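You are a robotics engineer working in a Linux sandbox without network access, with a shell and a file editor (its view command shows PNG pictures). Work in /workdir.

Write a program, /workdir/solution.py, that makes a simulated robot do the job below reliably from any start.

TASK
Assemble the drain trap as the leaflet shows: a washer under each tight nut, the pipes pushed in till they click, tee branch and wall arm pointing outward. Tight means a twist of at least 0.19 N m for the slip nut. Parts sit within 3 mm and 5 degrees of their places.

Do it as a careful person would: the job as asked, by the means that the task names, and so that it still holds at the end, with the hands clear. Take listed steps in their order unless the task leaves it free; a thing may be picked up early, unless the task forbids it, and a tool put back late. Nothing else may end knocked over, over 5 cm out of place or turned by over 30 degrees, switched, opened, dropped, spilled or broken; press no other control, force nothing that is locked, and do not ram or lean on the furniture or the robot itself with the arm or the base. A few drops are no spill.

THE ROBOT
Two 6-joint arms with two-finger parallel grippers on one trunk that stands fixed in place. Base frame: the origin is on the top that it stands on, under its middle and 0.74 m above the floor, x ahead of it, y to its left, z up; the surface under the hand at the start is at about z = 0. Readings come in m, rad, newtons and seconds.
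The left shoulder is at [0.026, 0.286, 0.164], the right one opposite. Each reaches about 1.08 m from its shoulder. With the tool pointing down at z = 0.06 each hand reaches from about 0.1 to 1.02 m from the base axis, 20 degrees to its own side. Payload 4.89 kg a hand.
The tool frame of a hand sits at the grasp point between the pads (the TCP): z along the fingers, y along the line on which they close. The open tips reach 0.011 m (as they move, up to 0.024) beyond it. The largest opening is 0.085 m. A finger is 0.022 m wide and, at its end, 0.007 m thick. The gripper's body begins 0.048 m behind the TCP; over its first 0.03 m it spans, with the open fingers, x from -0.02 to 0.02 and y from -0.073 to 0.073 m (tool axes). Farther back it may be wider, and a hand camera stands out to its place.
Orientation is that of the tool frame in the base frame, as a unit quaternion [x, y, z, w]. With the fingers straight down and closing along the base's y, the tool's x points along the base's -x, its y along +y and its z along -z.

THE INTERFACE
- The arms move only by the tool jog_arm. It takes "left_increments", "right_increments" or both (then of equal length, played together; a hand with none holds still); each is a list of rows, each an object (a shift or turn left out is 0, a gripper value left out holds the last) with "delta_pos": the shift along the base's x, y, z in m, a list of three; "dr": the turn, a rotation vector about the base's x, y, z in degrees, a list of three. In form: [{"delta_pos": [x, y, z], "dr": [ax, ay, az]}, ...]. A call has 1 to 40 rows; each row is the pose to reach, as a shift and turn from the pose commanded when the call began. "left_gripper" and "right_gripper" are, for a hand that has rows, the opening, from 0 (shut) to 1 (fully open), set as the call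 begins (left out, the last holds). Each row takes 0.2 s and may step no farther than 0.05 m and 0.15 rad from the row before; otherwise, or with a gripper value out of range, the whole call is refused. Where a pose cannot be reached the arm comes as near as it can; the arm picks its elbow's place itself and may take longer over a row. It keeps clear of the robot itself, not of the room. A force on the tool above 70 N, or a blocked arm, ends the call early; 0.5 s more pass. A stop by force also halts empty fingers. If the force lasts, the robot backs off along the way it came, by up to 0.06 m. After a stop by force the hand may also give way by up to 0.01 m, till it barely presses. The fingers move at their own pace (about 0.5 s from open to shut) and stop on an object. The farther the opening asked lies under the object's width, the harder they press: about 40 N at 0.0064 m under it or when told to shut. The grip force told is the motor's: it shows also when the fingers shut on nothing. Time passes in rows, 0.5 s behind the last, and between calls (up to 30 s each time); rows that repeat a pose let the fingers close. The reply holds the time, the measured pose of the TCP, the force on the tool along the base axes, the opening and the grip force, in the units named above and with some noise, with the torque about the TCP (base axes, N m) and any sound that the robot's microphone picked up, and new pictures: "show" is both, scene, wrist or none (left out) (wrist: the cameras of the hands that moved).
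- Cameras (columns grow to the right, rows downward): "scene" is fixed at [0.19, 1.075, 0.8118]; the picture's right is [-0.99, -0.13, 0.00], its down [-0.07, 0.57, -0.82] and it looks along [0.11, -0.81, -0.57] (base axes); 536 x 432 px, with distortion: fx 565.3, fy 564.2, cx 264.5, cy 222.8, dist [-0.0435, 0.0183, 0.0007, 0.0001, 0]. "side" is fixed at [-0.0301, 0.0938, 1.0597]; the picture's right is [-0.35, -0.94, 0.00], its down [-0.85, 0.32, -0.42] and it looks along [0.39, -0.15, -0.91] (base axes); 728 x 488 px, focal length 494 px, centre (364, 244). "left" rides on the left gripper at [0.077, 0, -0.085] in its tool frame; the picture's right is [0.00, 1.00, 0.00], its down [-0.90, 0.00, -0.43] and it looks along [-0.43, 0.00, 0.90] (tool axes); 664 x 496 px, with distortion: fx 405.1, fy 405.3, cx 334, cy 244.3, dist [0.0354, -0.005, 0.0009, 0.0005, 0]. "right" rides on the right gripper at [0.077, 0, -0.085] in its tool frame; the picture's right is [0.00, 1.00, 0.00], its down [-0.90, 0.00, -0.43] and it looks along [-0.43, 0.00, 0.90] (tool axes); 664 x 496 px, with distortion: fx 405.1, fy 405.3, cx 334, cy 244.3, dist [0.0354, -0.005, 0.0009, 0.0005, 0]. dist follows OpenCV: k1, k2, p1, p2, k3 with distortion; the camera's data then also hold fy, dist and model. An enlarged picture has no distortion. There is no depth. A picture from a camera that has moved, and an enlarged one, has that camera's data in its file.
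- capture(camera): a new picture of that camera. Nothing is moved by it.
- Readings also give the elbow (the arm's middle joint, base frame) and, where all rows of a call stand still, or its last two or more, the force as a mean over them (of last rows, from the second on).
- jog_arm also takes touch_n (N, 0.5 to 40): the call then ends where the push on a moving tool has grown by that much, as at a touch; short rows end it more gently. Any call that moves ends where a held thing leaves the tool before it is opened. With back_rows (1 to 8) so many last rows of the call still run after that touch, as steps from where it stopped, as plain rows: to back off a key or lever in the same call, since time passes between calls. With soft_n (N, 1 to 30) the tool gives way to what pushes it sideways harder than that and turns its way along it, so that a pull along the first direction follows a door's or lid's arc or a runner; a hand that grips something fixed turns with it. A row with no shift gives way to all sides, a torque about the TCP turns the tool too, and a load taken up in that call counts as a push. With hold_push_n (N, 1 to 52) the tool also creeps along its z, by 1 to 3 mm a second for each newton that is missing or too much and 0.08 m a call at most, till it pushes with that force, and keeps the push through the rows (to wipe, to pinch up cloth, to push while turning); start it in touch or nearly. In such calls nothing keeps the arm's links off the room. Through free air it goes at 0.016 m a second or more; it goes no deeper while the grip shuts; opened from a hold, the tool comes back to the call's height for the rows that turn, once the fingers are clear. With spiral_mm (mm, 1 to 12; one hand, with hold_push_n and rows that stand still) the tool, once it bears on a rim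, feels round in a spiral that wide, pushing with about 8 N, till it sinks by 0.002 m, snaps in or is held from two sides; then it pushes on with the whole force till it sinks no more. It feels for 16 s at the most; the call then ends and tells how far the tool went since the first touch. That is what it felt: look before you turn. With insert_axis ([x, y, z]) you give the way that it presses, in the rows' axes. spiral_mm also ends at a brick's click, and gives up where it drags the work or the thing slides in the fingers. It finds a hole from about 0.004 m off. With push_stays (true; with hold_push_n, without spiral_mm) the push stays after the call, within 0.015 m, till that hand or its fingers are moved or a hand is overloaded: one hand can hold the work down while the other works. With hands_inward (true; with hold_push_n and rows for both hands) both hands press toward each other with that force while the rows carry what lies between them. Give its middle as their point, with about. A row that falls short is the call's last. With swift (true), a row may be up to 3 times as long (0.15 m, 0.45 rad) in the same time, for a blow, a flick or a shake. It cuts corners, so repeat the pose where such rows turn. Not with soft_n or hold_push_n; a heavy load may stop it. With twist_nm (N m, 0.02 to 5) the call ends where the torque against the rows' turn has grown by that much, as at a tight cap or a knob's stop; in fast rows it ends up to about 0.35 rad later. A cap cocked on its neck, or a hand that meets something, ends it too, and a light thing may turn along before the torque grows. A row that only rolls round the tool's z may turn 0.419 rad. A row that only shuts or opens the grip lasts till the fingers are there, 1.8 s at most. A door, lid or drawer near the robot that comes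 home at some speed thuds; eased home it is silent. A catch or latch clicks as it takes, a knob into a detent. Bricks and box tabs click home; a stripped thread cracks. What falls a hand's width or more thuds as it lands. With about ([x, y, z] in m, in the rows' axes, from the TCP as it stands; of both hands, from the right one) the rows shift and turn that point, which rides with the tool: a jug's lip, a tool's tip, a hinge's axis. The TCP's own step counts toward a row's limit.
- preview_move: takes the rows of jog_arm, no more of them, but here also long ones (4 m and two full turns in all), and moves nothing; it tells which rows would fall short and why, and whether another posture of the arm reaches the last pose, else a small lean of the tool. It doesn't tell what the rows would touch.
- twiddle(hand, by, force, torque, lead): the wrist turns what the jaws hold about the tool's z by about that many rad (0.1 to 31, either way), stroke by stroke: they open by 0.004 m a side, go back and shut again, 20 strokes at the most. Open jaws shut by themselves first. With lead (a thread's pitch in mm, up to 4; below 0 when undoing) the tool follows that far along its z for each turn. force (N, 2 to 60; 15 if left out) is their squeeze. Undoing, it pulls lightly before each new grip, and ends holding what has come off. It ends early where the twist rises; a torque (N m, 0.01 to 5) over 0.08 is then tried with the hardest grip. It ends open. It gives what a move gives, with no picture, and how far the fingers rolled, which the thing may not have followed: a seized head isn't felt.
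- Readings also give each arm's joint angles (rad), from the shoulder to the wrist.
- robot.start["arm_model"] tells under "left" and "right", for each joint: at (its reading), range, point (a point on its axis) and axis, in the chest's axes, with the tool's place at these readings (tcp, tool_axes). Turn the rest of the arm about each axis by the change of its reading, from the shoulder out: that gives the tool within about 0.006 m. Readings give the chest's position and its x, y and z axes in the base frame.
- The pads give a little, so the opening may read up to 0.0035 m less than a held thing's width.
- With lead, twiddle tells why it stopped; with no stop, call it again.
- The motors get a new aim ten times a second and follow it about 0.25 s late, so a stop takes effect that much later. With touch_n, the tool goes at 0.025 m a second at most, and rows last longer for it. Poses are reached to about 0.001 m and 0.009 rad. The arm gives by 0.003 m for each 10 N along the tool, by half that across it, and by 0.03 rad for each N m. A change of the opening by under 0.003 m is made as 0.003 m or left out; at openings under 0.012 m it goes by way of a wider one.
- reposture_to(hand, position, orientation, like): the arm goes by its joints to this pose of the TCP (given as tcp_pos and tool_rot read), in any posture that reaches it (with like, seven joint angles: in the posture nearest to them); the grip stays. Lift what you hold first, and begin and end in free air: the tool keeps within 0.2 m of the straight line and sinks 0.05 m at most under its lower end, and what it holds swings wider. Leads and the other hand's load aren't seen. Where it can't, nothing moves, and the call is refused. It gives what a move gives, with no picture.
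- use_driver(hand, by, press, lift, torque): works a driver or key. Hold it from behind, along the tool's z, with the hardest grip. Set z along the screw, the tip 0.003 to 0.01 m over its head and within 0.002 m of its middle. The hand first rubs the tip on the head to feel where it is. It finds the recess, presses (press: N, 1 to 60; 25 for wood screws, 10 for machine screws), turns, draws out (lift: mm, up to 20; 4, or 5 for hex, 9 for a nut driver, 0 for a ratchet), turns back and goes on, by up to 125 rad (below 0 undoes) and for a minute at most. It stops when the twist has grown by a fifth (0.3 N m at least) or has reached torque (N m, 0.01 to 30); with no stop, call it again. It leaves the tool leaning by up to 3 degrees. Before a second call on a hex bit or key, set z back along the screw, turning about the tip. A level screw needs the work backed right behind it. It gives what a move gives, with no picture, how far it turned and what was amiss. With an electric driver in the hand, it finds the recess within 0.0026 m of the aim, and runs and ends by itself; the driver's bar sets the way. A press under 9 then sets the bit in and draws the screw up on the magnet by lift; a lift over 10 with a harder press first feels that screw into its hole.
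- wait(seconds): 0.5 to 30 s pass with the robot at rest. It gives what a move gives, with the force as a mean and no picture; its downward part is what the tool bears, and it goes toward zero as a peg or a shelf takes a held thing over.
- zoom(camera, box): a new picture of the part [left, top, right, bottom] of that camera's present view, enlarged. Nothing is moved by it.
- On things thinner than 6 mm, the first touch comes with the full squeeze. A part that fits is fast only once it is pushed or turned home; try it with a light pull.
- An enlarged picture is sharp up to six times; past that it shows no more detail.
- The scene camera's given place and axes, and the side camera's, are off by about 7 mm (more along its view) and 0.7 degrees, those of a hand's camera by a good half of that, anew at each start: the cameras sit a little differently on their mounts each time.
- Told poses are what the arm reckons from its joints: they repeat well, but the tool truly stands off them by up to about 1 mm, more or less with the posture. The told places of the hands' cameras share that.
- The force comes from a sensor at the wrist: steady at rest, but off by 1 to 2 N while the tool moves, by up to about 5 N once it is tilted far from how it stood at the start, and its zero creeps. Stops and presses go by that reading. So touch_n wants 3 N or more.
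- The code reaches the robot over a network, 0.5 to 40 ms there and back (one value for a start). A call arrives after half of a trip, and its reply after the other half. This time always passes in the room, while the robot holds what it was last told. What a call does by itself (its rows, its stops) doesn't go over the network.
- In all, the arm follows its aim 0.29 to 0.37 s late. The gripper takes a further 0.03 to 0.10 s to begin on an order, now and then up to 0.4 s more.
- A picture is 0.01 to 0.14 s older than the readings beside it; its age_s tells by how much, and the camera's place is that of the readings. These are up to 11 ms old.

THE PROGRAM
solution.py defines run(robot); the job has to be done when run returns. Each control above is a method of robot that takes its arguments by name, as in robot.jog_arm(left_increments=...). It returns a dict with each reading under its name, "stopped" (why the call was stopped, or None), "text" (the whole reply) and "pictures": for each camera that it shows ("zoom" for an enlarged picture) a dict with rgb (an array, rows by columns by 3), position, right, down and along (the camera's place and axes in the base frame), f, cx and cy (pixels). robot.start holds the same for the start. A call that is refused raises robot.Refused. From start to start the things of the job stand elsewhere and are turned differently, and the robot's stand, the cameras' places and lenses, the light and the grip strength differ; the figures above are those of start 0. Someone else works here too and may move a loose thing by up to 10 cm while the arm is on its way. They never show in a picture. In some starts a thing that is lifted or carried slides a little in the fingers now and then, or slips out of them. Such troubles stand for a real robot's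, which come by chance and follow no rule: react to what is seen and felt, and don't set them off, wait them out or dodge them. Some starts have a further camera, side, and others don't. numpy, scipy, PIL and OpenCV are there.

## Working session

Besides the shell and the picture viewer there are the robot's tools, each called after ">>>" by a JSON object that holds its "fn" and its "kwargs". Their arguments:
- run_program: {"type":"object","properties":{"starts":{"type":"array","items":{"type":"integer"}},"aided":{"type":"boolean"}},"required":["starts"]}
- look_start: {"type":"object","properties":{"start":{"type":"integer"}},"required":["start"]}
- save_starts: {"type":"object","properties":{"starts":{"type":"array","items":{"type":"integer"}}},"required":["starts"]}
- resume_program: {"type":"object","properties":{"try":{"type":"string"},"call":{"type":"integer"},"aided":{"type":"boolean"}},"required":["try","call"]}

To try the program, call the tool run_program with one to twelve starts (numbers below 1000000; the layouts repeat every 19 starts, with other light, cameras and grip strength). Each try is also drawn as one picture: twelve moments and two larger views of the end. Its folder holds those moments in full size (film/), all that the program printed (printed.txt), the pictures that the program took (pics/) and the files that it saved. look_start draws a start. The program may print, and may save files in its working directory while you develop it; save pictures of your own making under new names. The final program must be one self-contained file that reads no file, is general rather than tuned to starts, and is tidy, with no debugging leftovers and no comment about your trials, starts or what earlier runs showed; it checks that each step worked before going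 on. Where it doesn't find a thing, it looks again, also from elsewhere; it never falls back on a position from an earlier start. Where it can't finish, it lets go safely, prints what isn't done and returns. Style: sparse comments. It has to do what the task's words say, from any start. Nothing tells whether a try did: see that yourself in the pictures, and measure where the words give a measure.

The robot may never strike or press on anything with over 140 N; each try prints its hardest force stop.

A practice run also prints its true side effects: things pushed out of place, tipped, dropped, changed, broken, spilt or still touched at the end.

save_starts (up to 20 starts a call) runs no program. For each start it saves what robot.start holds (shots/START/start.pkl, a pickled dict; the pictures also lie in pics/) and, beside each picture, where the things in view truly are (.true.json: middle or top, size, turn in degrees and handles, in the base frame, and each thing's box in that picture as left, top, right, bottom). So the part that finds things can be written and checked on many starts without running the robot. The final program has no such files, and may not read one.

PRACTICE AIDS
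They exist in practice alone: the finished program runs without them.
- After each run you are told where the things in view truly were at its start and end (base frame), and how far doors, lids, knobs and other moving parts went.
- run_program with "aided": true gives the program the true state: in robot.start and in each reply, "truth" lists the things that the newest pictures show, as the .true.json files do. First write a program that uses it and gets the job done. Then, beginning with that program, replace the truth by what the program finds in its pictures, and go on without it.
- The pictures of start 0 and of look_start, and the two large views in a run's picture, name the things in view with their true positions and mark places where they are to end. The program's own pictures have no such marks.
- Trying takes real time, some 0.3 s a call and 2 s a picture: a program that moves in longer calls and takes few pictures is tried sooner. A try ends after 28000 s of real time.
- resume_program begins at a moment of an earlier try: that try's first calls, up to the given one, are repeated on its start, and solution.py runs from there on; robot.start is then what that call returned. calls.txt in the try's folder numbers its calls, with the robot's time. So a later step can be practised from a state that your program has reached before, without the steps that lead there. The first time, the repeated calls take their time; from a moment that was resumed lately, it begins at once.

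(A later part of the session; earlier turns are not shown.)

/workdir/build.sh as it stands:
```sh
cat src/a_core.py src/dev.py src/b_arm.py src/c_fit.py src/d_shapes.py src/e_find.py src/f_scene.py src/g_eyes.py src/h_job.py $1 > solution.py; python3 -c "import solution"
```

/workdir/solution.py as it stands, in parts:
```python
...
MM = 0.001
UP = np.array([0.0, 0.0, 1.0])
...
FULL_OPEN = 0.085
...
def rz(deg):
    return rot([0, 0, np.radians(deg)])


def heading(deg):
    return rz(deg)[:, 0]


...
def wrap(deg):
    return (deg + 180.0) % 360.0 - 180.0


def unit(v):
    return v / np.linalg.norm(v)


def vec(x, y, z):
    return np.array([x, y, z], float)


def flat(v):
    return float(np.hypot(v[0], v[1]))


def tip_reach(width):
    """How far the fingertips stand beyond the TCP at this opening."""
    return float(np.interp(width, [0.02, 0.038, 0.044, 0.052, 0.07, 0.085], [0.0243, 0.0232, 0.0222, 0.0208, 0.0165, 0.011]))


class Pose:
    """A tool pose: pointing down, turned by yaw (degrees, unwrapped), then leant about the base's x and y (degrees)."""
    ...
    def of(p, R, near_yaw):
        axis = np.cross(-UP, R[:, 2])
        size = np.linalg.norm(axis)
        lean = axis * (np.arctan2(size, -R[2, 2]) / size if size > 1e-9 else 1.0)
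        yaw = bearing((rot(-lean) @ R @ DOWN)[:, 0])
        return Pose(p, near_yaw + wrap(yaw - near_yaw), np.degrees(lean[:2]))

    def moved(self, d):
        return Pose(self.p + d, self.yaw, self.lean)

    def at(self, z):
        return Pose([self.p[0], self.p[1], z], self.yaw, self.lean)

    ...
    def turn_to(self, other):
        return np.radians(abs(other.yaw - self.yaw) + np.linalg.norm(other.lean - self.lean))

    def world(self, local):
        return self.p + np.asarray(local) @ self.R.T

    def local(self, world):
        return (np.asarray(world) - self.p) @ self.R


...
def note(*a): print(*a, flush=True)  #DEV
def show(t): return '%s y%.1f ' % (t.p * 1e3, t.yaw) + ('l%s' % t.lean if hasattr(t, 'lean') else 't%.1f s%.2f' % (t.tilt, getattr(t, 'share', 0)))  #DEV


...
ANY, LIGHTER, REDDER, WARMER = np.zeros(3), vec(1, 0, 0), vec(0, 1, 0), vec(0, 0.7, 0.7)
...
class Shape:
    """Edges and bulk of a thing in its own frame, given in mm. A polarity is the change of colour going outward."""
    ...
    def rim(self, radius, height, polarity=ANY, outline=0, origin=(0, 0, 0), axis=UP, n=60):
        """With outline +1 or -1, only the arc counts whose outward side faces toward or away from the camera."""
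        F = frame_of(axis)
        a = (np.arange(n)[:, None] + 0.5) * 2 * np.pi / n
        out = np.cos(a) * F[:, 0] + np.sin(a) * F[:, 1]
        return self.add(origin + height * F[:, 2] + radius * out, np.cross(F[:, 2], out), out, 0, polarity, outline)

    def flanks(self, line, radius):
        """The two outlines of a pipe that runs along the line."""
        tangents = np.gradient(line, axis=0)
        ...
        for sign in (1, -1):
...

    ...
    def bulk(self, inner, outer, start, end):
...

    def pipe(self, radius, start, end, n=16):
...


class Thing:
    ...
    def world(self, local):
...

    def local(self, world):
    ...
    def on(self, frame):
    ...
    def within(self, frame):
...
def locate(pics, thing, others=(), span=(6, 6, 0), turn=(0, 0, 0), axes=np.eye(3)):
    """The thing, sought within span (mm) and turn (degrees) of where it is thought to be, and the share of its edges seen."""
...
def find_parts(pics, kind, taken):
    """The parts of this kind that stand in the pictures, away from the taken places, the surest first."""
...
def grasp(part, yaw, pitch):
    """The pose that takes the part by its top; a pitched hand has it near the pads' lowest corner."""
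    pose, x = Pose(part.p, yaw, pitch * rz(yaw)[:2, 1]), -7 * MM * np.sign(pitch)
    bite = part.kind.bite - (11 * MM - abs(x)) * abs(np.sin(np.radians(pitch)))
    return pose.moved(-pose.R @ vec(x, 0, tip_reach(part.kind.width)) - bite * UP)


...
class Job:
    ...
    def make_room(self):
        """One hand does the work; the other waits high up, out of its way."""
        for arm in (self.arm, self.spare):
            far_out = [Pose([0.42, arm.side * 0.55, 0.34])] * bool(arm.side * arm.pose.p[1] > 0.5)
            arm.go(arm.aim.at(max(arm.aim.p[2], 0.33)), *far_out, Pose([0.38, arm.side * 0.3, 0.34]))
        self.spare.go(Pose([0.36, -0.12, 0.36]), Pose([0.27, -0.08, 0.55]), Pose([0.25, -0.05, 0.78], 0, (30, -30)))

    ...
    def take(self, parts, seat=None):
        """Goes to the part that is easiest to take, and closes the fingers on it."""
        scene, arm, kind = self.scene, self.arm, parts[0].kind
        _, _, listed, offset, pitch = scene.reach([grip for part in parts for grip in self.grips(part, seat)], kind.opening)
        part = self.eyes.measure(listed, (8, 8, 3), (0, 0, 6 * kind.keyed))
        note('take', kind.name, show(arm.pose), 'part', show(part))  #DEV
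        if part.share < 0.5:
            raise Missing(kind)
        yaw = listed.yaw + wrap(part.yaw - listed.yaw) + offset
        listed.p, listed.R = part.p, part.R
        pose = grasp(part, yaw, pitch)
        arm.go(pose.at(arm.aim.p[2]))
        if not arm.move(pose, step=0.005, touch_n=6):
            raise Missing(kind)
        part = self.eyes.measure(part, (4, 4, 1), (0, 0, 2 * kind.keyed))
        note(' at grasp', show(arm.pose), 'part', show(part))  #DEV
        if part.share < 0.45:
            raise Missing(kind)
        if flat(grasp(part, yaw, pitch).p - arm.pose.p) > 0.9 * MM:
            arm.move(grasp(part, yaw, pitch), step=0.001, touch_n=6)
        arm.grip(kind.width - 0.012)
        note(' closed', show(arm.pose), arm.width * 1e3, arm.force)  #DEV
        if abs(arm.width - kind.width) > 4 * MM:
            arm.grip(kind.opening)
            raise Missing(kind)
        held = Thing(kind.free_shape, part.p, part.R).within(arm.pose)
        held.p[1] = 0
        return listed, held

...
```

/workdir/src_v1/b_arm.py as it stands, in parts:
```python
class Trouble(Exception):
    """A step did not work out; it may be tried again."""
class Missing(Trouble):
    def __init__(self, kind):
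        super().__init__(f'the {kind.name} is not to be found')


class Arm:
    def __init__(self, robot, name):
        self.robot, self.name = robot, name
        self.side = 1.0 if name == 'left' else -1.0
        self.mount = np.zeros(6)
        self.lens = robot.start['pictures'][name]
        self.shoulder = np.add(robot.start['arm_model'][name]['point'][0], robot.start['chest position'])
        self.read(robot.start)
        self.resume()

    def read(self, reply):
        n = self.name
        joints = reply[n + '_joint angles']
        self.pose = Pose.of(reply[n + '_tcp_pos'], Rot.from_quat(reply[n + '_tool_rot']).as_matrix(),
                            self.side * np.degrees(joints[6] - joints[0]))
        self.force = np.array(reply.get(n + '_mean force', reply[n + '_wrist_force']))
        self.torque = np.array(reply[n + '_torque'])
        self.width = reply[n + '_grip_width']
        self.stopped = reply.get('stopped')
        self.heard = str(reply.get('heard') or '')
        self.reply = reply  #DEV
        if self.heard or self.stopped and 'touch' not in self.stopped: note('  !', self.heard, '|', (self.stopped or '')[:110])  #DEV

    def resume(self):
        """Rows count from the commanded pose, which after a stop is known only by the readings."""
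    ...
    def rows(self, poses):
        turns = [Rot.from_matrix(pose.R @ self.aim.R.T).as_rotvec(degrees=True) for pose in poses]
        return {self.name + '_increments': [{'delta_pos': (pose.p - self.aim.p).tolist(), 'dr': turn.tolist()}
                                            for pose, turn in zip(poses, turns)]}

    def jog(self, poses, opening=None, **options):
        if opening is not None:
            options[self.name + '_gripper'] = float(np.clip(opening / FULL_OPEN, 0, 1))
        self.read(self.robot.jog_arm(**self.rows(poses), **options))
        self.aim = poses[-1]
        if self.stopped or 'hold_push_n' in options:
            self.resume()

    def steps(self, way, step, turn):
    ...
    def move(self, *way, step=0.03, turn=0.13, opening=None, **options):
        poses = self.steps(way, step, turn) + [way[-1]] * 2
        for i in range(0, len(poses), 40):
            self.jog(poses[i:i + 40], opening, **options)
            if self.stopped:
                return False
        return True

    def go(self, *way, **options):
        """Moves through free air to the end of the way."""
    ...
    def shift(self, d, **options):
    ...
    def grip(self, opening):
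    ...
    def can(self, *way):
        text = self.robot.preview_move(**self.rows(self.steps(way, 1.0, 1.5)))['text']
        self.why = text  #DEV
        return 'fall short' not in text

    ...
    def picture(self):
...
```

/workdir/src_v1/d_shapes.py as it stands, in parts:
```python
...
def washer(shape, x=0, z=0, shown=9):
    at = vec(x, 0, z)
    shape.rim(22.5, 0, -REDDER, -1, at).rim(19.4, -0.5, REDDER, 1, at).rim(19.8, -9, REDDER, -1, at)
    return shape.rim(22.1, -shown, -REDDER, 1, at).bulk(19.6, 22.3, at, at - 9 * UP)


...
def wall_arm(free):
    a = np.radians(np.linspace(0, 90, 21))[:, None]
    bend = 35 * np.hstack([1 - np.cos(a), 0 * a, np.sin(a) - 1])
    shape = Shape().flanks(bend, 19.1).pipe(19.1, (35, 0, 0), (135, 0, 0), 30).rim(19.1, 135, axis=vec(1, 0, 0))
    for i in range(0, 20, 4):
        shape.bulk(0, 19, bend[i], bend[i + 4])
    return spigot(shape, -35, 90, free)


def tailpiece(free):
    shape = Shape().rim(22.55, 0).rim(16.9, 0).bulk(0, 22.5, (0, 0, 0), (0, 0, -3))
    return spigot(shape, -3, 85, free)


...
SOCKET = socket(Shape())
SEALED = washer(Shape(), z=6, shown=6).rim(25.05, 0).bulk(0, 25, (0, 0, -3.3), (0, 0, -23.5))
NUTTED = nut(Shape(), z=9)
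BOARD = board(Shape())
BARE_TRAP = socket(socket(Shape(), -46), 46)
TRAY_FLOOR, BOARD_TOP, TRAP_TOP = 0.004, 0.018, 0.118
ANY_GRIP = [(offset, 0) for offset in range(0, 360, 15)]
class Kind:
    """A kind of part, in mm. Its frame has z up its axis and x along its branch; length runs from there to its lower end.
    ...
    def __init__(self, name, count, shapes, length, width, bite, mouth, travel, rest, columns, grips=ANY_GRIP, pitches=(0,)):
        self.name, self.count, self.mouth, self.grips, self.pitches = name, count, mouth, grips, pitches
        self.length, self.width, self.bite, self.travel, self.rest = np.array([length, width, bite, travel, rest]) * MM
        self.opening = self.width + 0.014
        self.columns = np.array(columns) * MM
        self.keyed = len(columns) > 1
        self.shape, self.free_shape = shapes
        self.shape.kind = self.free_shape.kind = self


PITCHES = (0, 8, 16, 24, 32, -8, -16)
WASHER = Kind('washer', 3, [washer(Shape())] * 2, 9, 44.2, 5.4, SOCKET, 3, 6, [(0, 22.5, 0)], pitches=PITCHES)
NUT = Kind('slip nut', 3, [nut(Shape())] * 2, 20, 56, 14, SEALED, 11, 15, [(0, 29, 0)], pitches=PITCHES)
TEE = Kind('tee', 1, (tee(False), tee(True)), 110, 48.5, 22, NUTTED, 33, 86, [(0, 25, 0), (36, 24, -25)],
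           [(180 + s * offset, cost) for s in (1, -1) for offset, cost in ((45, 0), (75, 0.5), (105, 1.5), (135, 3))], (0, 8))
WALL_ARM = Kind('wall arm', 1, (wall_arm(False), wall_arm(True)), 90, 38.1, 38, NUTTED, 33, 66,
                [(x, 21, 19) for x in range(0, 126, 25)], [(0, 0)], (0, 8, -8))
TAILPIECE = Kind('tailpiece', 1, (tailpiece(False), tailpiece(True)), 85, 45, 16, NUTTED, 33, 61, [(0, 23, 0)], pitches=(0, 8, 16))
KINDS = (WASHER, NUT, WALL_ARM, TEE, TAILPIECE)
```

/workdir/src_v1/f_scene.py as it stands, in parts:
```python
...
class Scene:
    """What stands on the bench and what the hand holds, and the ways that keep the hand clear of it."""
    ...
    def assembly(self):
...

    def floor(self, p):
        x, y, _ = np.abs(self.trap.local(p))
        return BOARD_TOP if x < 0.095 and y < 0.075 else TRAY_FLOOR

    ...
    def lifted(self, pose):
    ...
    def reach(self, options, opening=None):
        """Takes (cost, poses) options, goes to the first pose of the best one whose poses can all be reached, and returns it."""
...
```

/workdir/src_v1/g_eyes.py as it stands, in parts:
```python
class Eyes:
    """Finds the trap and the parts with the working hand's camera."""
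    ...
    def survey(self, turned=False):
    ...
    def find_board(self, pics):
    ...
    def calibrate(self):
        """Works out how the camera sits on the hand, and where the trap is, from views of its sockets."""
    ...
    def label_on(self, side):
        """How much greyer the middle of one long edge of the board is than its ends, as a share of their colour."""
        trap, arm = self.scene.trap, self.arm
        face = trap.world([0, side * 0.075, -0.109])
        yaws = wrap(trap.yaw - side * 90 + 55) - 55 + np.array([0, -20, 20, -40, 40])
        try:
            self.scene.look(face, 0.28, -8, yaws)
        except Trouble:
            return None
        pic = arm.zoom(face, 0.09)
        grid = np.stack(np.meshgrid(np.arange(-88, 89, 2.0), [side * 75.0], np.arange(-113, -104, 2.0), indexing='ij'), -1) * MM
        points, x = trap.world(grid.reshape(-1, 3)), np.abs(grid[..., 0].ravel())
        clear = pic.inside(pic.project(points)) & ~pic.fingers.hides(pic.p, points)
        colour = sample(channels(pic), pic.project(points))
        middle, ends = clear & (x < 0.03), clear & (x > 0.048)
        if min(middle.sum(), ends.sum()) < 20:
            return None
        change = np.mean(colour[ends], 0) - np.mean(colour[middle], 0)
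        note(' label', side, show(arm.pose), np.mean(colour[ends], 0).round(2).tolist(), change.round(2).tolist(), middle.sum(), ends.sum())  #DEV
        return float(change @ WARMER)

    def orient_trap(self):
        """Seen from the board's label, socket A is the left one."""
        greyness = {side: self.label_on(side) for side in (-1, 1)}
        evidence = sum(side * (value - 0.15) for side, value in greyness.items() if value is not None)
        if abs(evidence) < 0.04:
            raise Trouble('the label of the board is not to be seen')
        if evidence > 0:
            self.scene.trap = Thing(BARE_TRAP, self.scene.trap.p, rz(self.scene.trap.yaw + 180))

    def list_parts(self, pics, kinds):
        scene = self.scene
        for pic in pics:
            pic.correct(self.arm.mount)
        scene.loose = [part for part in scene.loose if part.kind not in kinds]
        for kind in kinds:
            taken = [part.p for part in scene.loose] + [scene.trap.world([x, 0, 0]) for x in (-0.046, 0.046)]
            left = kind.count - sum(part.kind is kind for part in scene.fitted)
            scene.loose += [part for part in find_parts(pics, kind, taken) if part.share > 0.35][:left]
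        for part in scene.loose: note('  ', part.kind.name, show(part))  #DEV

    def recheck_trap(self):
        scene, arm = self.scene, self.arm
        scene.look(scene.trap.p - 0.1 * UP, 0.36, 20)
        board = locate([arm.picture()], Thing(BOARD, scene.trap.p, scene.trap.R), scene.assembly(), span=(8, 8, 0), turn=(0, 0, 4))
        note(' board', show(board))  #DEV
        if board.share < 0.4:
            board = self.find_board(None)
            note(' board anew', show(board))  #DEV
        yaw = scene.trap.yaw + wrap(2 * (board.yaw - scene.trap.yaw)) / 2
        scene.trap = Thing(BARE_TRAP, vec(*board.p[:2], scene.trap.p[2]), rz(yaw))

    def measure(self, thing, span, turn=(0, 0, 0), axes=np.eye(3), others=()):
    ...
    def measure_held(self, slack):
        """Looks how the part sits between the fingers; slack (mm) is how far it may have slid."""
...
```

```bash
cd /workdir && python3 - <<'E'
def sub(p,a,b,n=1):
    s=open(p).read(); assert s.count(a)>=1,(p,a); open(p,'w').write(s.replace(a,b) if n==0 else s.replace(a,b,n))
p='src/d_shapes.py'
sub(p,"shape.rim(22.5, 0, -REDDER, -1, at).rim(19.4, -0.5, REDDER, 1, at).rim(19.8, -9, REDDER, -1, at)","shape.rim(22.1, 0, -REDDER, -1, at).rim(19.47, -0.5, REDDER, 1, at).rim(19.72, -9, REDDER, -1, at)")
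sub(p,"shape.rim(22.1, -shown, -REDDER, 1, at).bulk(19.6, 22.3, at, at - 9 * UP)","shape.rim(22.15, -shown, -REDDER, 1, at).bulk(19.6, 22.0, at, at - 9 * UP)")
sub(p,"SEALED = washer(Shape(), z=6, shown=6)","SEALED = washer(Shape(), z=6.3, shown=6.3)")
sub(p,"""    shape = Shape().flanks(bend, 19.1).pipe(19.1, (35, 0, 0), (135, 0, 0), 30).rim(19.1, 135, axis=vec(1, 0, 0))
""","""    shape = Shape().flanks(bend, 19.1).pipe(19.1, (35, 0, 0), (135, 0, 0), 8 if free else 30)
    if not free:
        shape.rim(19.1, 135, axis=vec(1, 0, 0))
""")
sub(p,"WASHER = Kind('washer', 3, [washer(Shape())] * 2, 9, 44.2, 5.4, SOCKET, 3, 6,","WASHER = Kind('washer', 3, (washer(Shape(), shown=8), washer(Shape())), 9, 44.2, 5.4, SOCKET, 3, 6.2,")
sub(p,"washer(Shape(), shown=8), washer(Shape())","washer(Shape(), shown=6.3), washer(Shape())")
sub(p,"[(0, 0)], (0, 8, -8))","[(0, 0), (180, 30)], (0, 8, -8))")
sub(p,"        self.shape, self.free_shape = shapes\n        self.shape.kind = self.free_shape.kind = self\n","        self.seated_shape, self.free_shape = shapes\n        self.shape = self.seated_shape if length > 50 else self.free_shape\n        self.seated_shape.kind = self.free_shape.kind = self\n")
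p='src/b_arm.py'
sub(p,"""        turns = [Rot.from_matrix(pose.R @ self.aim.R.T).as_rotvec(degrees=True) for pose in poses]
        return {self.name + '_increments': [{'delta_pos': (pose.p - self.aim.p).tolist(), 'dr': turn.tolist()}
                                            for pose, turn in zip(poses, turns)]}
""","""        rows, last = [], np.zeros(3)
        for pose in poses:
            turn = Rot.from_matrix(pose.R @ self.aim.R.T).as_rotvec(degrees=True)
            if np.linalg.norm(turn - last) > 180:
                turn -= 360 * unit(turn)
            rows.append({'delta_pos': (pose.p - self.aim.p).tolist(), 'dr': turn.tolist()})
            last = turn
        return {self.name + '_increments': rows}

    def call(self, control, **arguments):
        try:
            return getattr(self.robot, control)(**arguments)
        except self.robot.Refused as refusal:
            raise Trouble(f'the robot refused a call: {refusal}')
""")
sub(p,"self.read(self.robot.jog_arm(**self.rows(poses), **options))","self.read(self.call('jog_arm', **self.rows(poses), **options))")
sub(p,"""        if self.stopped or 'hold_push_n' in options:
            self.resume()
""","""        if np.linalg.norm(self.pose.p - self.aim.p) > 0.025 or self.pose.turn_to(self.aim) > 0.15:
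            self.stopped = self.stopped or 'out of reach'
        if self.stopped or 'hold_push_n' in options:
            self.resume()

    def twiddle(self, by, lead):
        self.read(self.call('twiddle', hand=self.name, by=by, force=15, torque=0.3, lead=lead))
        self.resume()
        note(' twiddle', show(self.pose), self.reply.get('fingers rolled'), self.reply.get('strokes'))  #DEV
        return 'twist' in str(self.stopped)
""")
sub(p,"""        for i in range(0, len(poses), 40):
            self.jog(poses[i:i + 40], opening, **options)
""","""        n = 40 if self.aim.turn_to(way[-1]) < 2.6 else 20
        for i in range(0, len(poses), n):
            self.jog(poses[i:i + n], opening, **options)
""")
sub(p,"""            self.resume()
            if off > 0.02:
                break
            way = way[-1:]
""","""            self.resume()
            way = way[-1:]
""")
sub(p,"text = self.robot.preview_move(**self.rows(self.steps(way, 1.0, 1.5)))['text']","text = self.call('preview_move', **self.rows(self.steps(way, 1.0, 1.5)))['text']")
sub(p,"        self.heard = str(reply.get('heard') or '')\n","        self.clicks += 'snap' in str(reply.get('heard'))\n")
sub(p,"if self.heard or self.stopped and 'touch' not in self.stopped: note('  !', self.heard, '|', (self.stopped or '')[:110])  #DEV","if reply.get('heard') or self.stopped and 'as was asked' not in self.stopped and 'twist at' not in self.stopped: note('  ! t%.0f' % reply['clock'], reply.get('heard'), '|', (self.stopped or '')[:130], show(self.pose))  #DEV")
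sub(p,"        self.mount = np.zeros(6)\n","        self.mount, self.clicks = np.zeros(6), 0\n")
sub(p,'''    def __init__(self, kind):
        super().__init__(f'the {kind.name} is not to be found')
''','''    def __init__(self, kind, place=None):
        super().__init__(f'the {kind.name} is not to be found')
        self.kind, self.place = kind, place


class Shifted(Trouble):
    def __init__(self):
        super().__init__('the trap is not where it was')
''')
p='src/g_eyes.py'
sub(p,"np.arange(-88, 89, 2.0)","np.arange(-92, 93, 2.0)")
sub(p,"middle, ends = clear & (x < 0.03), clear & (x > 0.048)","middle, ends = clear & (x < 0.068), clear & (x > 0.079)")
sub(p,'"""How much greyer the middle of one long edge of the board is than its ends, as a share of their colour."""','"""How much greyer the middle of one long side of the board is than its ends."""')
sub(p,"note(' label', side, show(arm.pose), np.mean(colour[ends], 0).round(2).tolist(), change.round(2).tolist(), middle.sum(), ends.sum())","note(' label', side, show(arm.pose), (np.mean(colour[ends], 0) * 100), (change * 100), middle.sum(), ends.sum())")
sub(p,"(value - 0.15)","(value - 0.09)")
sub(p,"def list_parts(self, pics, kinds):","def list_parts(self, pics, rejected=()):")
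sub(p,"""        scene.loose = [part for part in scene.loose if part.kind not in kinds]
        for kind in kinds:
            taken = [part.p for part in scene.loose] + [scene.trap.world([x, 0, 0]) for x in (-0.046, 0.046)]
            left = kind.count - sum(part.kind is kind for part in scene.fitted)
            scene.loose += [part for part in find_parts(pics, kind, taken) if part.share > 0.35][:left]
""","""        scene.loose = []
        for kind in KINDS:
            taken = [part.p for part in scene.loose] + [scene.trap.world([x, 0, 0]) for x in (-0.046, 0.046)] + list(rejected)
            left = kind.count - sum(part.kind is kind for part in scene.fitted)
            if left:
                scene.loose += [part for part in find_parts(pics, kind, taken) if part.share > 0.35][:left]
""")
sub(p,"board = locate([arm.picture()], Thing(BOARD, scene.trap.p, scene.trap.R), scene.assembly(), span=(8, 8, 0), turn=(0, 0, 4))","in_the_way = scene.assembly() + ([scene.held.on(arm.pose)] if scene.held else [])\n        board = locate([arm.picture()], Thing(BOARD, scene.trap.p, scene.trap.R), in_the_way, span=(8, 8, 0), turn=(0, 0, 4))")
p='src/f_scene.py'
sub(p,"""    def floor(self, p):""","""    def part_at(self, seat, kind):
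        return next((part for part in self.fitted if part.kind is kind and np.linalg.norm(part.p - seat.p - kind.rest * UP) < 0.02), None)

    def floor(self, p):""")
E
cat > src/h_job.py <<'E'


def grasp(part, yaw, pitch=0):
    """The pose that takes the part by its top; a pitched hand has it near the pads' lowest corner."""
    pose, x = Pose(part.p, yaw, pitch * rz(yaw)[:2, 1]), -7 * MM * np.sign(pitch)
    bite = part.kind.bite - (11 * MM - abs(x)) * abs(np.sin(np.radians(pitch)))
    return pose.moved(-pose.R @ vec(x, 0, tip_reach(part.kind.width)) - bite * UP)


def turns(yaw):
    return [a for a in yaw + 360.0 * np.arange(-2, 3) if -290 < a < 200]


class Seat:
    """One of the three sockets, in the trap's frame, and the way that a branch in it is to point."""

    def __init__(self, x, z, outward):
        self.p, self.outward = vec(x, 0, z) * MM, outward


class Hand:
    """Takes, carries and sets down parts."""

    def __init__(self, eyes):
        self.eyes, self.scene, self.arm = eyes, eyes.scene, eyes.arm
        self.vacated = []

    def holding(self, p, yaw, near_yaw=None):
        """The tool pose at which the held part stands upright at p."""
        part = self.scene.held
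        R = rz(yaw) @ part.R.T
        return Pose.of(p - R @ part.p, R, self.arm.aim.yaw if near_yaw is None else near_yaw)

    def grips(self, part, end=None, detour=20):
        """The ways to take a part. A grip with which the wrist cannot bring it to its end costs detour more."""
        scene, kind = self.scene, part.kind
        for offset, extra in kind.grips:
            if end and kind.keyed:
                extra += min([scene.cost(grasp(end, yaw), kind.width, end.p) for yaw in turns(end.yaw + offset)] + [detour])
            for yaw in turns(part.yaw + offset):
                for pitch in kind.pitches:
                    pose = grasp(part, yaw, pitch)
                    cost = extra + abs(pitch) / (8 if pitch > 0 else 4) + abs(yaw + 60) / 200 + scene.cost(pose, kind.opening, part.p)
                    if cost < np.inf:
                        yield cost, [scene.lifted(pose), pose], part, yaw - part.yaw, pitch

    def close_on(self, grips, kind):
        """Closes the fingers on the part that is easiest to take; returns it as listed, and as it sits in the hand."""
        scene, arm = self.scene, self.arm
        _, _, listed, offset, pitch = scene.reach(grips, kind.opening)
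        part = self.eyes.measure(listed, (8, 8, 3), (0, 0, 6 * kind.keyed))
        note('take', kind.name, show(arm.pose), 'part', show(part))  #DEV
        if part.share < 0.5:
            raise Missing(kind, listed.p)
        yaw = listed.yaw + wrap(part.yaw - listed.yaw) + offset
        arm.go(grasp(part, yaw, pitch).at(arm.aim.p[2]))
        if not arm.move(grasp(part, yaw, pitch), step=0.005, touch_n=6):
            raise Missing(kind)
        part = self.eyes.measure(part, (4, 4, 1), (0, 0, 2 * kind.keyed))
        note(' at grasp', show(arm.pose), 'part', show(part))  #DEV
        if part.share < 0.42:
            raise Missing(kind)
        if flat(grasp(part, yaw, pitch).p - arm.pose.p) > 0.9 * MM:
            arm.move(grasp(part, yaw, pitch), step=0.001, touch_n=6)
        arm.grip(kind.width - 0.012)
        note(' closed', show(arm.pose), arm.width * 1e3, arm.force, arm.reply['left_gripper_force'])  #DEV
        if abs(arm.width - kind.width) > 4 * MM:
            arm.grip(kind.opening)
            raise Missing(kind)
        listed.p, listed.R = part.p, part.R
        held = Thing(kind.free_shape, part.p, part.R).within(arm.pose)
        held.p[1] = 0
        return listed, held

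    def pick(self, kind, parts, end=None):
        if not parts:
            raise Missing(kind)
        part, self.scene.held = self.close_on([grip for part in parts for grip in self.grips(part, end)], kind)
        self.scene.loose.remove(part)
        self.vacated.append(part)
        self.arm.go(self.arm.aim.moved(0.035 * UP), step=0.008)

    def has_part(self):
        return bool(self.scene.held) and self.arm.width > self.scene.held.kind.width - 9 * MM

    def bring(self, end, yaws, aside):
        """Brings the held part over its end, or that far aside of it, at the best of the (yaw, cost) pairs."""
        scene, arm, width, options = self.scene, self.arm, self.arm.width, []
        now = scene.held.on(arm.aim).yaw
        for yaw, extra in yaws or [(now + turn, 0) for turn in range(0, 360, 20)]:
            for near_yaw in turns(arm.aim.yaw + yaw - now):
                pose = self.holding(end, yaw, near_yaw)
                first = scene.lifted(pose.moved(aside * heading(pose.yaw)))
                cost = extra + scene.cost(pose, width, end) + scene.cost(first, width) + abs(pose.yaw + 60) / 100
                options.append((cost, [first, pose.at(max(first.p[2], scene.lifted(pose).p[2])), pose], yaw))
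        return scene.reach(options)[2]

    def lower(self, end, yaw, travel, beyond):
        """Lowers the held part by travel to its end, feeling for the opening if it lands on a rim.
        Returns how far above its end it has come to rest."""
        arm = self.arm

        def above(height):
            return self.holding(end + height * UP, yaw)

        def gap():
            if not self.has_part():
                raise Missing(self.scene.held.kind)
            note('  gap', (arm.pose.p - above(0).p) * 1e3, arm.force, bool(arm.stopped))  #DEV
            return arm.pose.p[2] - above(0).p[2]

        arm.go(above(0).at(max(arm.aim.p[2], above(travel + 0.01).p[2])), above(travel + 0.01))
        self.eyes.measure_held(3)
        arm.go(above(travel + 0.003))
        arm.move(above(travel - 0.006), step=0.001, touch_n=3)
        if arm.stopped and gap() > travel - min(0.004, travel / 2):
            arm.jog([arm.aim] * 3, hold_push_n=8, spiral_mm=3, insert_axis=[0, 0, -1])
            note('  spiral', arm.reply['text'][-160:].replace('\n', ' | '))  #DEV
        elif not arm.stopped or gap() > 0.004:
            arm.move(above(-beyond), step=0.002, touch_n=5)
            if not arm.stopped and beyond > 0:
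                raise Shifted()
        return gap()

    def set_in(self, seat, yaws=None):
        """Sets the held part into its seat and keeps hold of it; returns where it is to end, and its yaw."""
        scene, kind = self.scene, self.scene.held.kind
        yaw = self.bring(scene.trap.world(seat.p + kind.rest * UP), yaws, 0.058)
        expected = Thing(kind.mouth, scene.trap.world(seat.p))
        mouth = self.eyes.measure(expected, (8, 8, 1), others=[scene.held.on(self.arm.pose)])
        note(' seat', show(self.arm.pose), show(mouth), 'change', (mouth.p - expected.p) * 1e3)  #DEV
        if mouth.share < 0.45:
            raise Shifted()
        if not self.eyes.measure_held(7):
            raise Trouble(f'the {kind.name} is askew in the fingers')
        end = mouth.p + kind.rest * UP
        gap = self.lower(end, yaw, kind.travel, -0.003 if kind.travel > 0.02 else 0.004)
        if gap > kind.travel - min(0.008, kind.travel / 2):
            raise Trouble(f'the {kind.name} does not go in')
        return end, yaw

    def let_go(self, kind):
        self.arm.resume()
        self.arm.grip(kind.opening)
        self.scene.held = None
        self.arm.go(self.arm.aim.moved((kind.bite + 0.02) * UP), step=0.01)

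    def put_down(self, place):
        scene, kind = self.scene, self.scene.held.kind
        end = vec(place[0], place[1], scene.floor(place) + kind.length)
        yaw = self.bring(end, [(self.vacated[-1].yaw, 0)] * kind.keyed, 0.0)
        self.eyes.measure_held(7)
        if self.lower(end, yaw, 0.027 if kind.travel > 0.02 else 0.002, 0.008) > 0.008:
            raise Trouble(f'the {kind.name} cannot be set down')
        self.let_go(kind)
        scene.loose.append(Thing(kind.shape, end, rz(yaw)))


class Job:
    def __init__(self, robot):
        self.arm, self.spare = Arm(robot, 'left'), Arm(robot, 'right')
        self.scene = Scene(self.arm)
        self.eyes = Eyes(self.scene)
        self.hand = Hand(self.eyes)
        self.rejected, self.searches = [], 0

    def make_room(self):
        """One hand does the work; the other waits high up, out of its way."""
        for arm in (self.arm, self.spare):
            far_out = [Pose([0.42, arm.side * 0.55, 0.34])] * bool(arm.side * arm.pose.p[1] > 0.5)
            arm.go(arm.aim.at(max(arm.aim.p[2], 0.33)), *far_out, Pose([0.38, arm.side * 0.3, 0.34]))
        self.spare.go(Pose([0.36, -0.12, 0.36]), Pose([0.27, -0.08, 0.55]), Pose([0.25, -0.05, 0.78], 0, (30, -30)))

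    def look_round(self):
        pics = self.eyes.survey()
        self.scene.trap = self.eyes.find_board(pics)
        self.eyes.calibrate()
        self.eyes.orient_trap()
        note('trap', show(self.scene.trap))  #DEV
        self.eyes.list_parts(pics)

    def end_of(self, kind, seat):
        trap = self.scene.trap
        return Thing(kind.shape, trap.world(seat.p + kind.rest * UP), rz(trap.yaw + seat.outward))

    def fetch(self, kind, seat):
        """Picks up a part of this kind, unless one is in the hand; one that lies on the trap goes first."""
        if not self.scene.held:
            parts = [part for part in self.scene.loose if part.kind is kind]
            on_trap = [part for part in parts if part.p[2] - kind.length > 0.06]
            self.hand.pick(kind, on_trap or parts, self.end_of(kind, seat))
            self.rejected, self.searches = [], 0

    def inspect(self, kind, end, yaw=0.0):
        part = self.eyes.measure(Thing(kind.seated_shape, end, rz(yaw)), (4, 4, 4), (3, 3, 3 * kind.keyed))
        note(' placed', show(part), 'off', (part.p - end) * 1e3)  #DEV
        if part.share < 0.4:
            raise Missing(kind)
        return part

    def put_on(self, kind, seat, slack):
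        self.fetch(kind, seat)
        end, _ = self.hand.set_in(seat)
        self.hand.let_go(kind)
        part = self.inspect(kind, end)
        if flat(part.p - end) > 2 * MM or part.p[2] - end[2] > slack or part.tilt > 3.5:
            self.scene.loose.append(Thing(kind.shape, part.p))
            raise Trouble(f'the {kind.name} does not sit right')
        self.scene.fitted.append(part.within(self.scene.trap))

    def fit_washer(self, seat):
        self.put_on(WASHER, seat, 1.7 * MM)

    def come_onto(self, part, pose_at, opening):
        """Goes over a fitted part and down to pose_at(part, yaw), or to the first touch."""
        scene, arm = self.scene, self.arm
        poses = [pose_at(part, yaw) for yaw in range(-130, 0, 20)]
        yaw = scene.reach([(abs(pose.yaw + 70) / 20 + scene.cost(pose, opening, part.p), [scene.lifted(pose), pose])
                           for pose in poses], opening)[1][1].yaw
        part = self.eyes.measure(part, (6, 6, 4), (0, 0, 3 * part.kind.keyed))
        note(' onto', show(arm.pose), show(part))  #DEV
        if part.share < 0.4:
            raise Shifted()
        arm.go(pose_at(part, yaw).at(arm.aim.p[2]))
        arm.move(pose_at(part, yaw), step=0.003, touch_n=5)
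        return part

    def is_tight(self):
        """Tries the nut between the open fingers with a small turn in the hardest grip."""
        arm = self.arm
        zero = arm.torque[2]
        arm.grip(NUT.width - 0.012)
        for _ in range(6):
            arm.jog([Pose(arm.aim.p, arm.aim.yaw - 1.5, arm.aim.lean)] * 3)
            note('  twist %.2f' % (arm.torque[2] - zero), arm.force, arm.width)  #DEV
            if arm.torque[2] - zero > 0.28:
                return True
        return False

    def fit_nut(self, seat):
        scene, arm = self.scene, self.arm
        if not scene.part_at(seat, NUT):
            self.put_on(NUT, seat, 2.5 * MM)
        listed = scene.part_at(seat, NUT)
        nut = self.come_onto(listed.on(scene.trap), grasp, NUT.opening)
        if arm.stopped:
            raise Shifted()
        tight = any(arm.twiddle(8.0, 3.0) and self.is_tight() for _ in range(4))
        self.hand.let_go(NUT)
        end = vec(*nut.p[:2], scene.trap.world(seat.p)[2] + NUT_TIGHT)
        nut = self.inspect(NUT, end)
        listed.p = scene.trap.local(nut.p)
        if tight and nut.p[2] - end[2] < 2.2 * MM:
            return
        if nut.p[2] - end[2] > 3.5 * MM:
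            if tight:
                self.come_onto(nut, grasp, NUT.opening)
                arm.twiddle(-8.0, -3.0)
                self.hand.let_go(NUT)
            scene.fitted.remove(listed)
            scene.loose.append(Thing(NUT.shape, nut.p))
        raise Trouble('the slip nut does not tighten')

    def push(self):
        """Pushes down, a little harder each time, until a click, or until the fingers slide."""
        arm = self.arm
        clicks, zero, loaded_at = arm.clicks, min(arm.force[2], 0), None
        for _ in range(30):
            arm.shift(-1.5 * MM * UP, step=0.001)
            note('  push', arm.pose.p * 1e3, arm.force)  #DEV
            if loaded_at is None and arm.force[2] - zero > 8:
                loaded_at = arm.pose.p[2]
            if arm.clicks > clicks or arm.force[2] - zero > 38 or (loaded_at or 0) - arm.pose.p[2] > 0.007:
                break
        arm.move(arm.pose, step=0.004)
        return arm.clicks > clicks

    def press(self, part):
        """Presses a pipe home with the fingertips on its top."""
        kind = part.kind
        opening, along, top = (0.0, 0.006, 0.014) if kind is WALL_ARM else (kind.width - 0.01, 0.0, 0.0)

        def pose_at(part, yaw):
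            return Pose(part.world([along, 0, top]) + (tip_reach(opening) - 0.002) * UP, yaw)

        self.come_onto(part, pose_at, opening)
        clicked = self.push()
        self.arm.go(self.arm.aim.moved(0.03 * UP), step=0.01)
        self.arm.grip(kind.opening)
        return clicked

    def fit_pipe(self, kind, seat):
        scene, hand, clicked = self.scene, self.hand, False
        if kind.keyed and not scene.held:
            self.eyes.recheck_trap()
        if not scene.part_at(seat, kind):
            self.fetch(kind, seat)
            outward = scene.trap.yaw + seat.outward
            end, yaw = hand.set_in(seat, [(outward + off, abs(off) * 2) for off in (0, 8, -8, 16, -16)] * kind.keyed)
            clicked = (not kind.keyed or yaw == outward) and self.push()
            hand.let_go(kind)
            scene.fitted.append(self.inspect(kind, end, yaw).within(scene.trap))
        listed, end = scene.part_at(seat, kind), self.end_of(kind, seat)
        part = listed.on(scene.trap)
        if not clicked and kind.keyed and abs(wrap(part.yaw - end.yaw)) > 2.5:
            part, scene.held = hand.close_on(list(hand.grips(part, end, np.inf)), kind)
            self.arm.move(hand.holding(part.p, end.yaw), turn=0.03)
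            clicked = self.push()
            hand.let_go(kind)
            part = self.inspect(kind, part.p, end.yaw)
        if not clicked:
            clicked = self.press(part)
            part = self.inspect(kind, part.p, part.yaw)
        listed.p, listed.R = scene.trap.local(part.p), scene.trap.R.T @ part.R
        if part.p[2] - end.p[2] > (2.5 if clicked else 0.8) * MM:
            raise Trouble(f'the {kind.name} does not click home')
        if kind.keyed and abs(wrap(part.yaw - end.yaw)) > 4.5:
            raise Trouble(f'the {kind.name} does not point outward')

    def clear_overhang(self, seat):
        """Moves any part that the wall arm would hide from the hand to a place that another part has left."""
        scene, hand = self.scene, self.hand

        def awkwardness(part):
            scene.fitted.append(self.end_of(WALL_ARM, seat).within(scene.trap))
            cost = min([grip[0] for grip in hand.grips(part)], default=np.inf)
            scene.fitted.pop()
            return cost

        if not scene.held:
            hidden = [part for part in scene.loose if part.kind is not WALL_ARM and awkwardness(part) > 7]
            note('hidden', [part.kind.name for part in hidden])  #DEV
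            if not hidden:
                return
            hand.pick(hidden[0].kind, hidden[:1])
        kind = scene.held.kind
        places = [vec(*left.p[:2], TRAY_FLOOR + kind.length) for left in hand.vacated
                  if left.kind is (TEE if kind is TAILPIECE else kind) and all(flat(left.p - part.p) > 0.06 for part in scene.loose)]
        held, scene.held = scene.held, None
        place = min(places or [hand.vacated[-1].p], key=lambda p: awkwardness(Thing(kind.shape, p)))
        scene.held = held
        hand.put_down(place)

    def recover(self, trouble):
        """Gets the hand clear and finds out how things stand now."""
        scene, arm = self.scene, self.arm
        arm.resume()
        if scene.held and not self.hand.has_part():
            trouble, scene.held = Missing(scene.held.kind), None
        arm.go(scene.lifted(arm.aim), step=0.01)
        if isinstance(trouble, Shifted):
            self.eyes.recheck_trap()
        if isinstance(trouble, Missing):
            arm.grip(FULL_OPEN)
            self.rejected += [trouble.place] * (trouble.place is not None)
            self.eyes.recheck_trap()
            self.eyes.list_parts(self.eyes.survey(self.searches % 2 == 1), self.rejected)
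            self.searches += 1
            if not any(part.kind is trouble.kind for part in scene.loose):
                self.rejected = []

    def attempt(self, step, *arguments):
        last = None
        for _ in range(6):
            try:
                if last:
                    self.recover(last)
                return step(*arguments)
            except Trouble as trouble:
                note('TROUBLE t%.0f' % self.arm.reply['clock'], trouble)  #DEV
                last = trouble
        raise last

    def withdraw(self):
        """Sets down what is still in the hand, and lifts the hand clear."""
        scene, arm = self.scene, self.arm
        arm.resume()
        if self.hand.has_part():
            try:
                self.hand.put_down(self.hand.vacated[-1].p)
            except Trouble:
                arm.move(arm.aim.at(0.02), step=0.004, touch_n=4)
                arm.grip(FULL_OPEN)
        scene.held = None
        arm.move(arm.aim.at(max(arm.aim.p[2], 0.36)), step=0.015)


def run(robot):
    job = Job(robot)
    a, b, top = Seat(-46, 0, 180), Seat(46, 0, 0), Seat(-46, 86, 0)
    steps = [('finding the trap', job.look_round),
             ('washer on A', job.fit_washer, a), ('nut on A', job.fit_nut, a),
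             ('washer on B', job.fit_washer, b), ('nut on B', job.fit_nut, b),
             ('tee', job.fit_pipe, TEE, a),
             ('room for the wall arm', job.clear_overhang, b), ('wall arm', job.fit_pipe, WALL_ARM, b),
             ('washer on the tee', job.fit_washer, top), ('nut on the tee', job.fit_nut, top),
             ('tailpiece', job.fit_pipe, TAILPIECE, top)]
    t0 = time.time()  #DEV
    try:
        job.make_room()
        while steps:
            note('== %s t%.0f real %.0f' % (steps[0][0], job.arm.reply['clock'], time.time() - t0))  #DEV
            job.attempt(*steps[0][1:])
            steps.pop(0)
    except Trouble as trouble:
        print(f'Stopped because {trouble}. Not done: ' + ', '.join(step[0] for step in steps) + '.')
    job.withdraw()
    note('END', len(steps), '\n' + ' ' * 1500)  #DEV
E
sed -i 's/^TRAY_FLOOR, BOARD_TOP, TRAP_TOP = 0.004, 0.018, 0.118/TRAY_FLOOR, BOARD_TOP, TRAP_TOP, NUT_TIGHT = 0.004, 0.018, 0.118, 0.009/' src/d_shapes.py; bash build.sh; python3 -m pyflakes solution.py 2>&1 | head
```

```text
python3.13: No module named pyflakes
```

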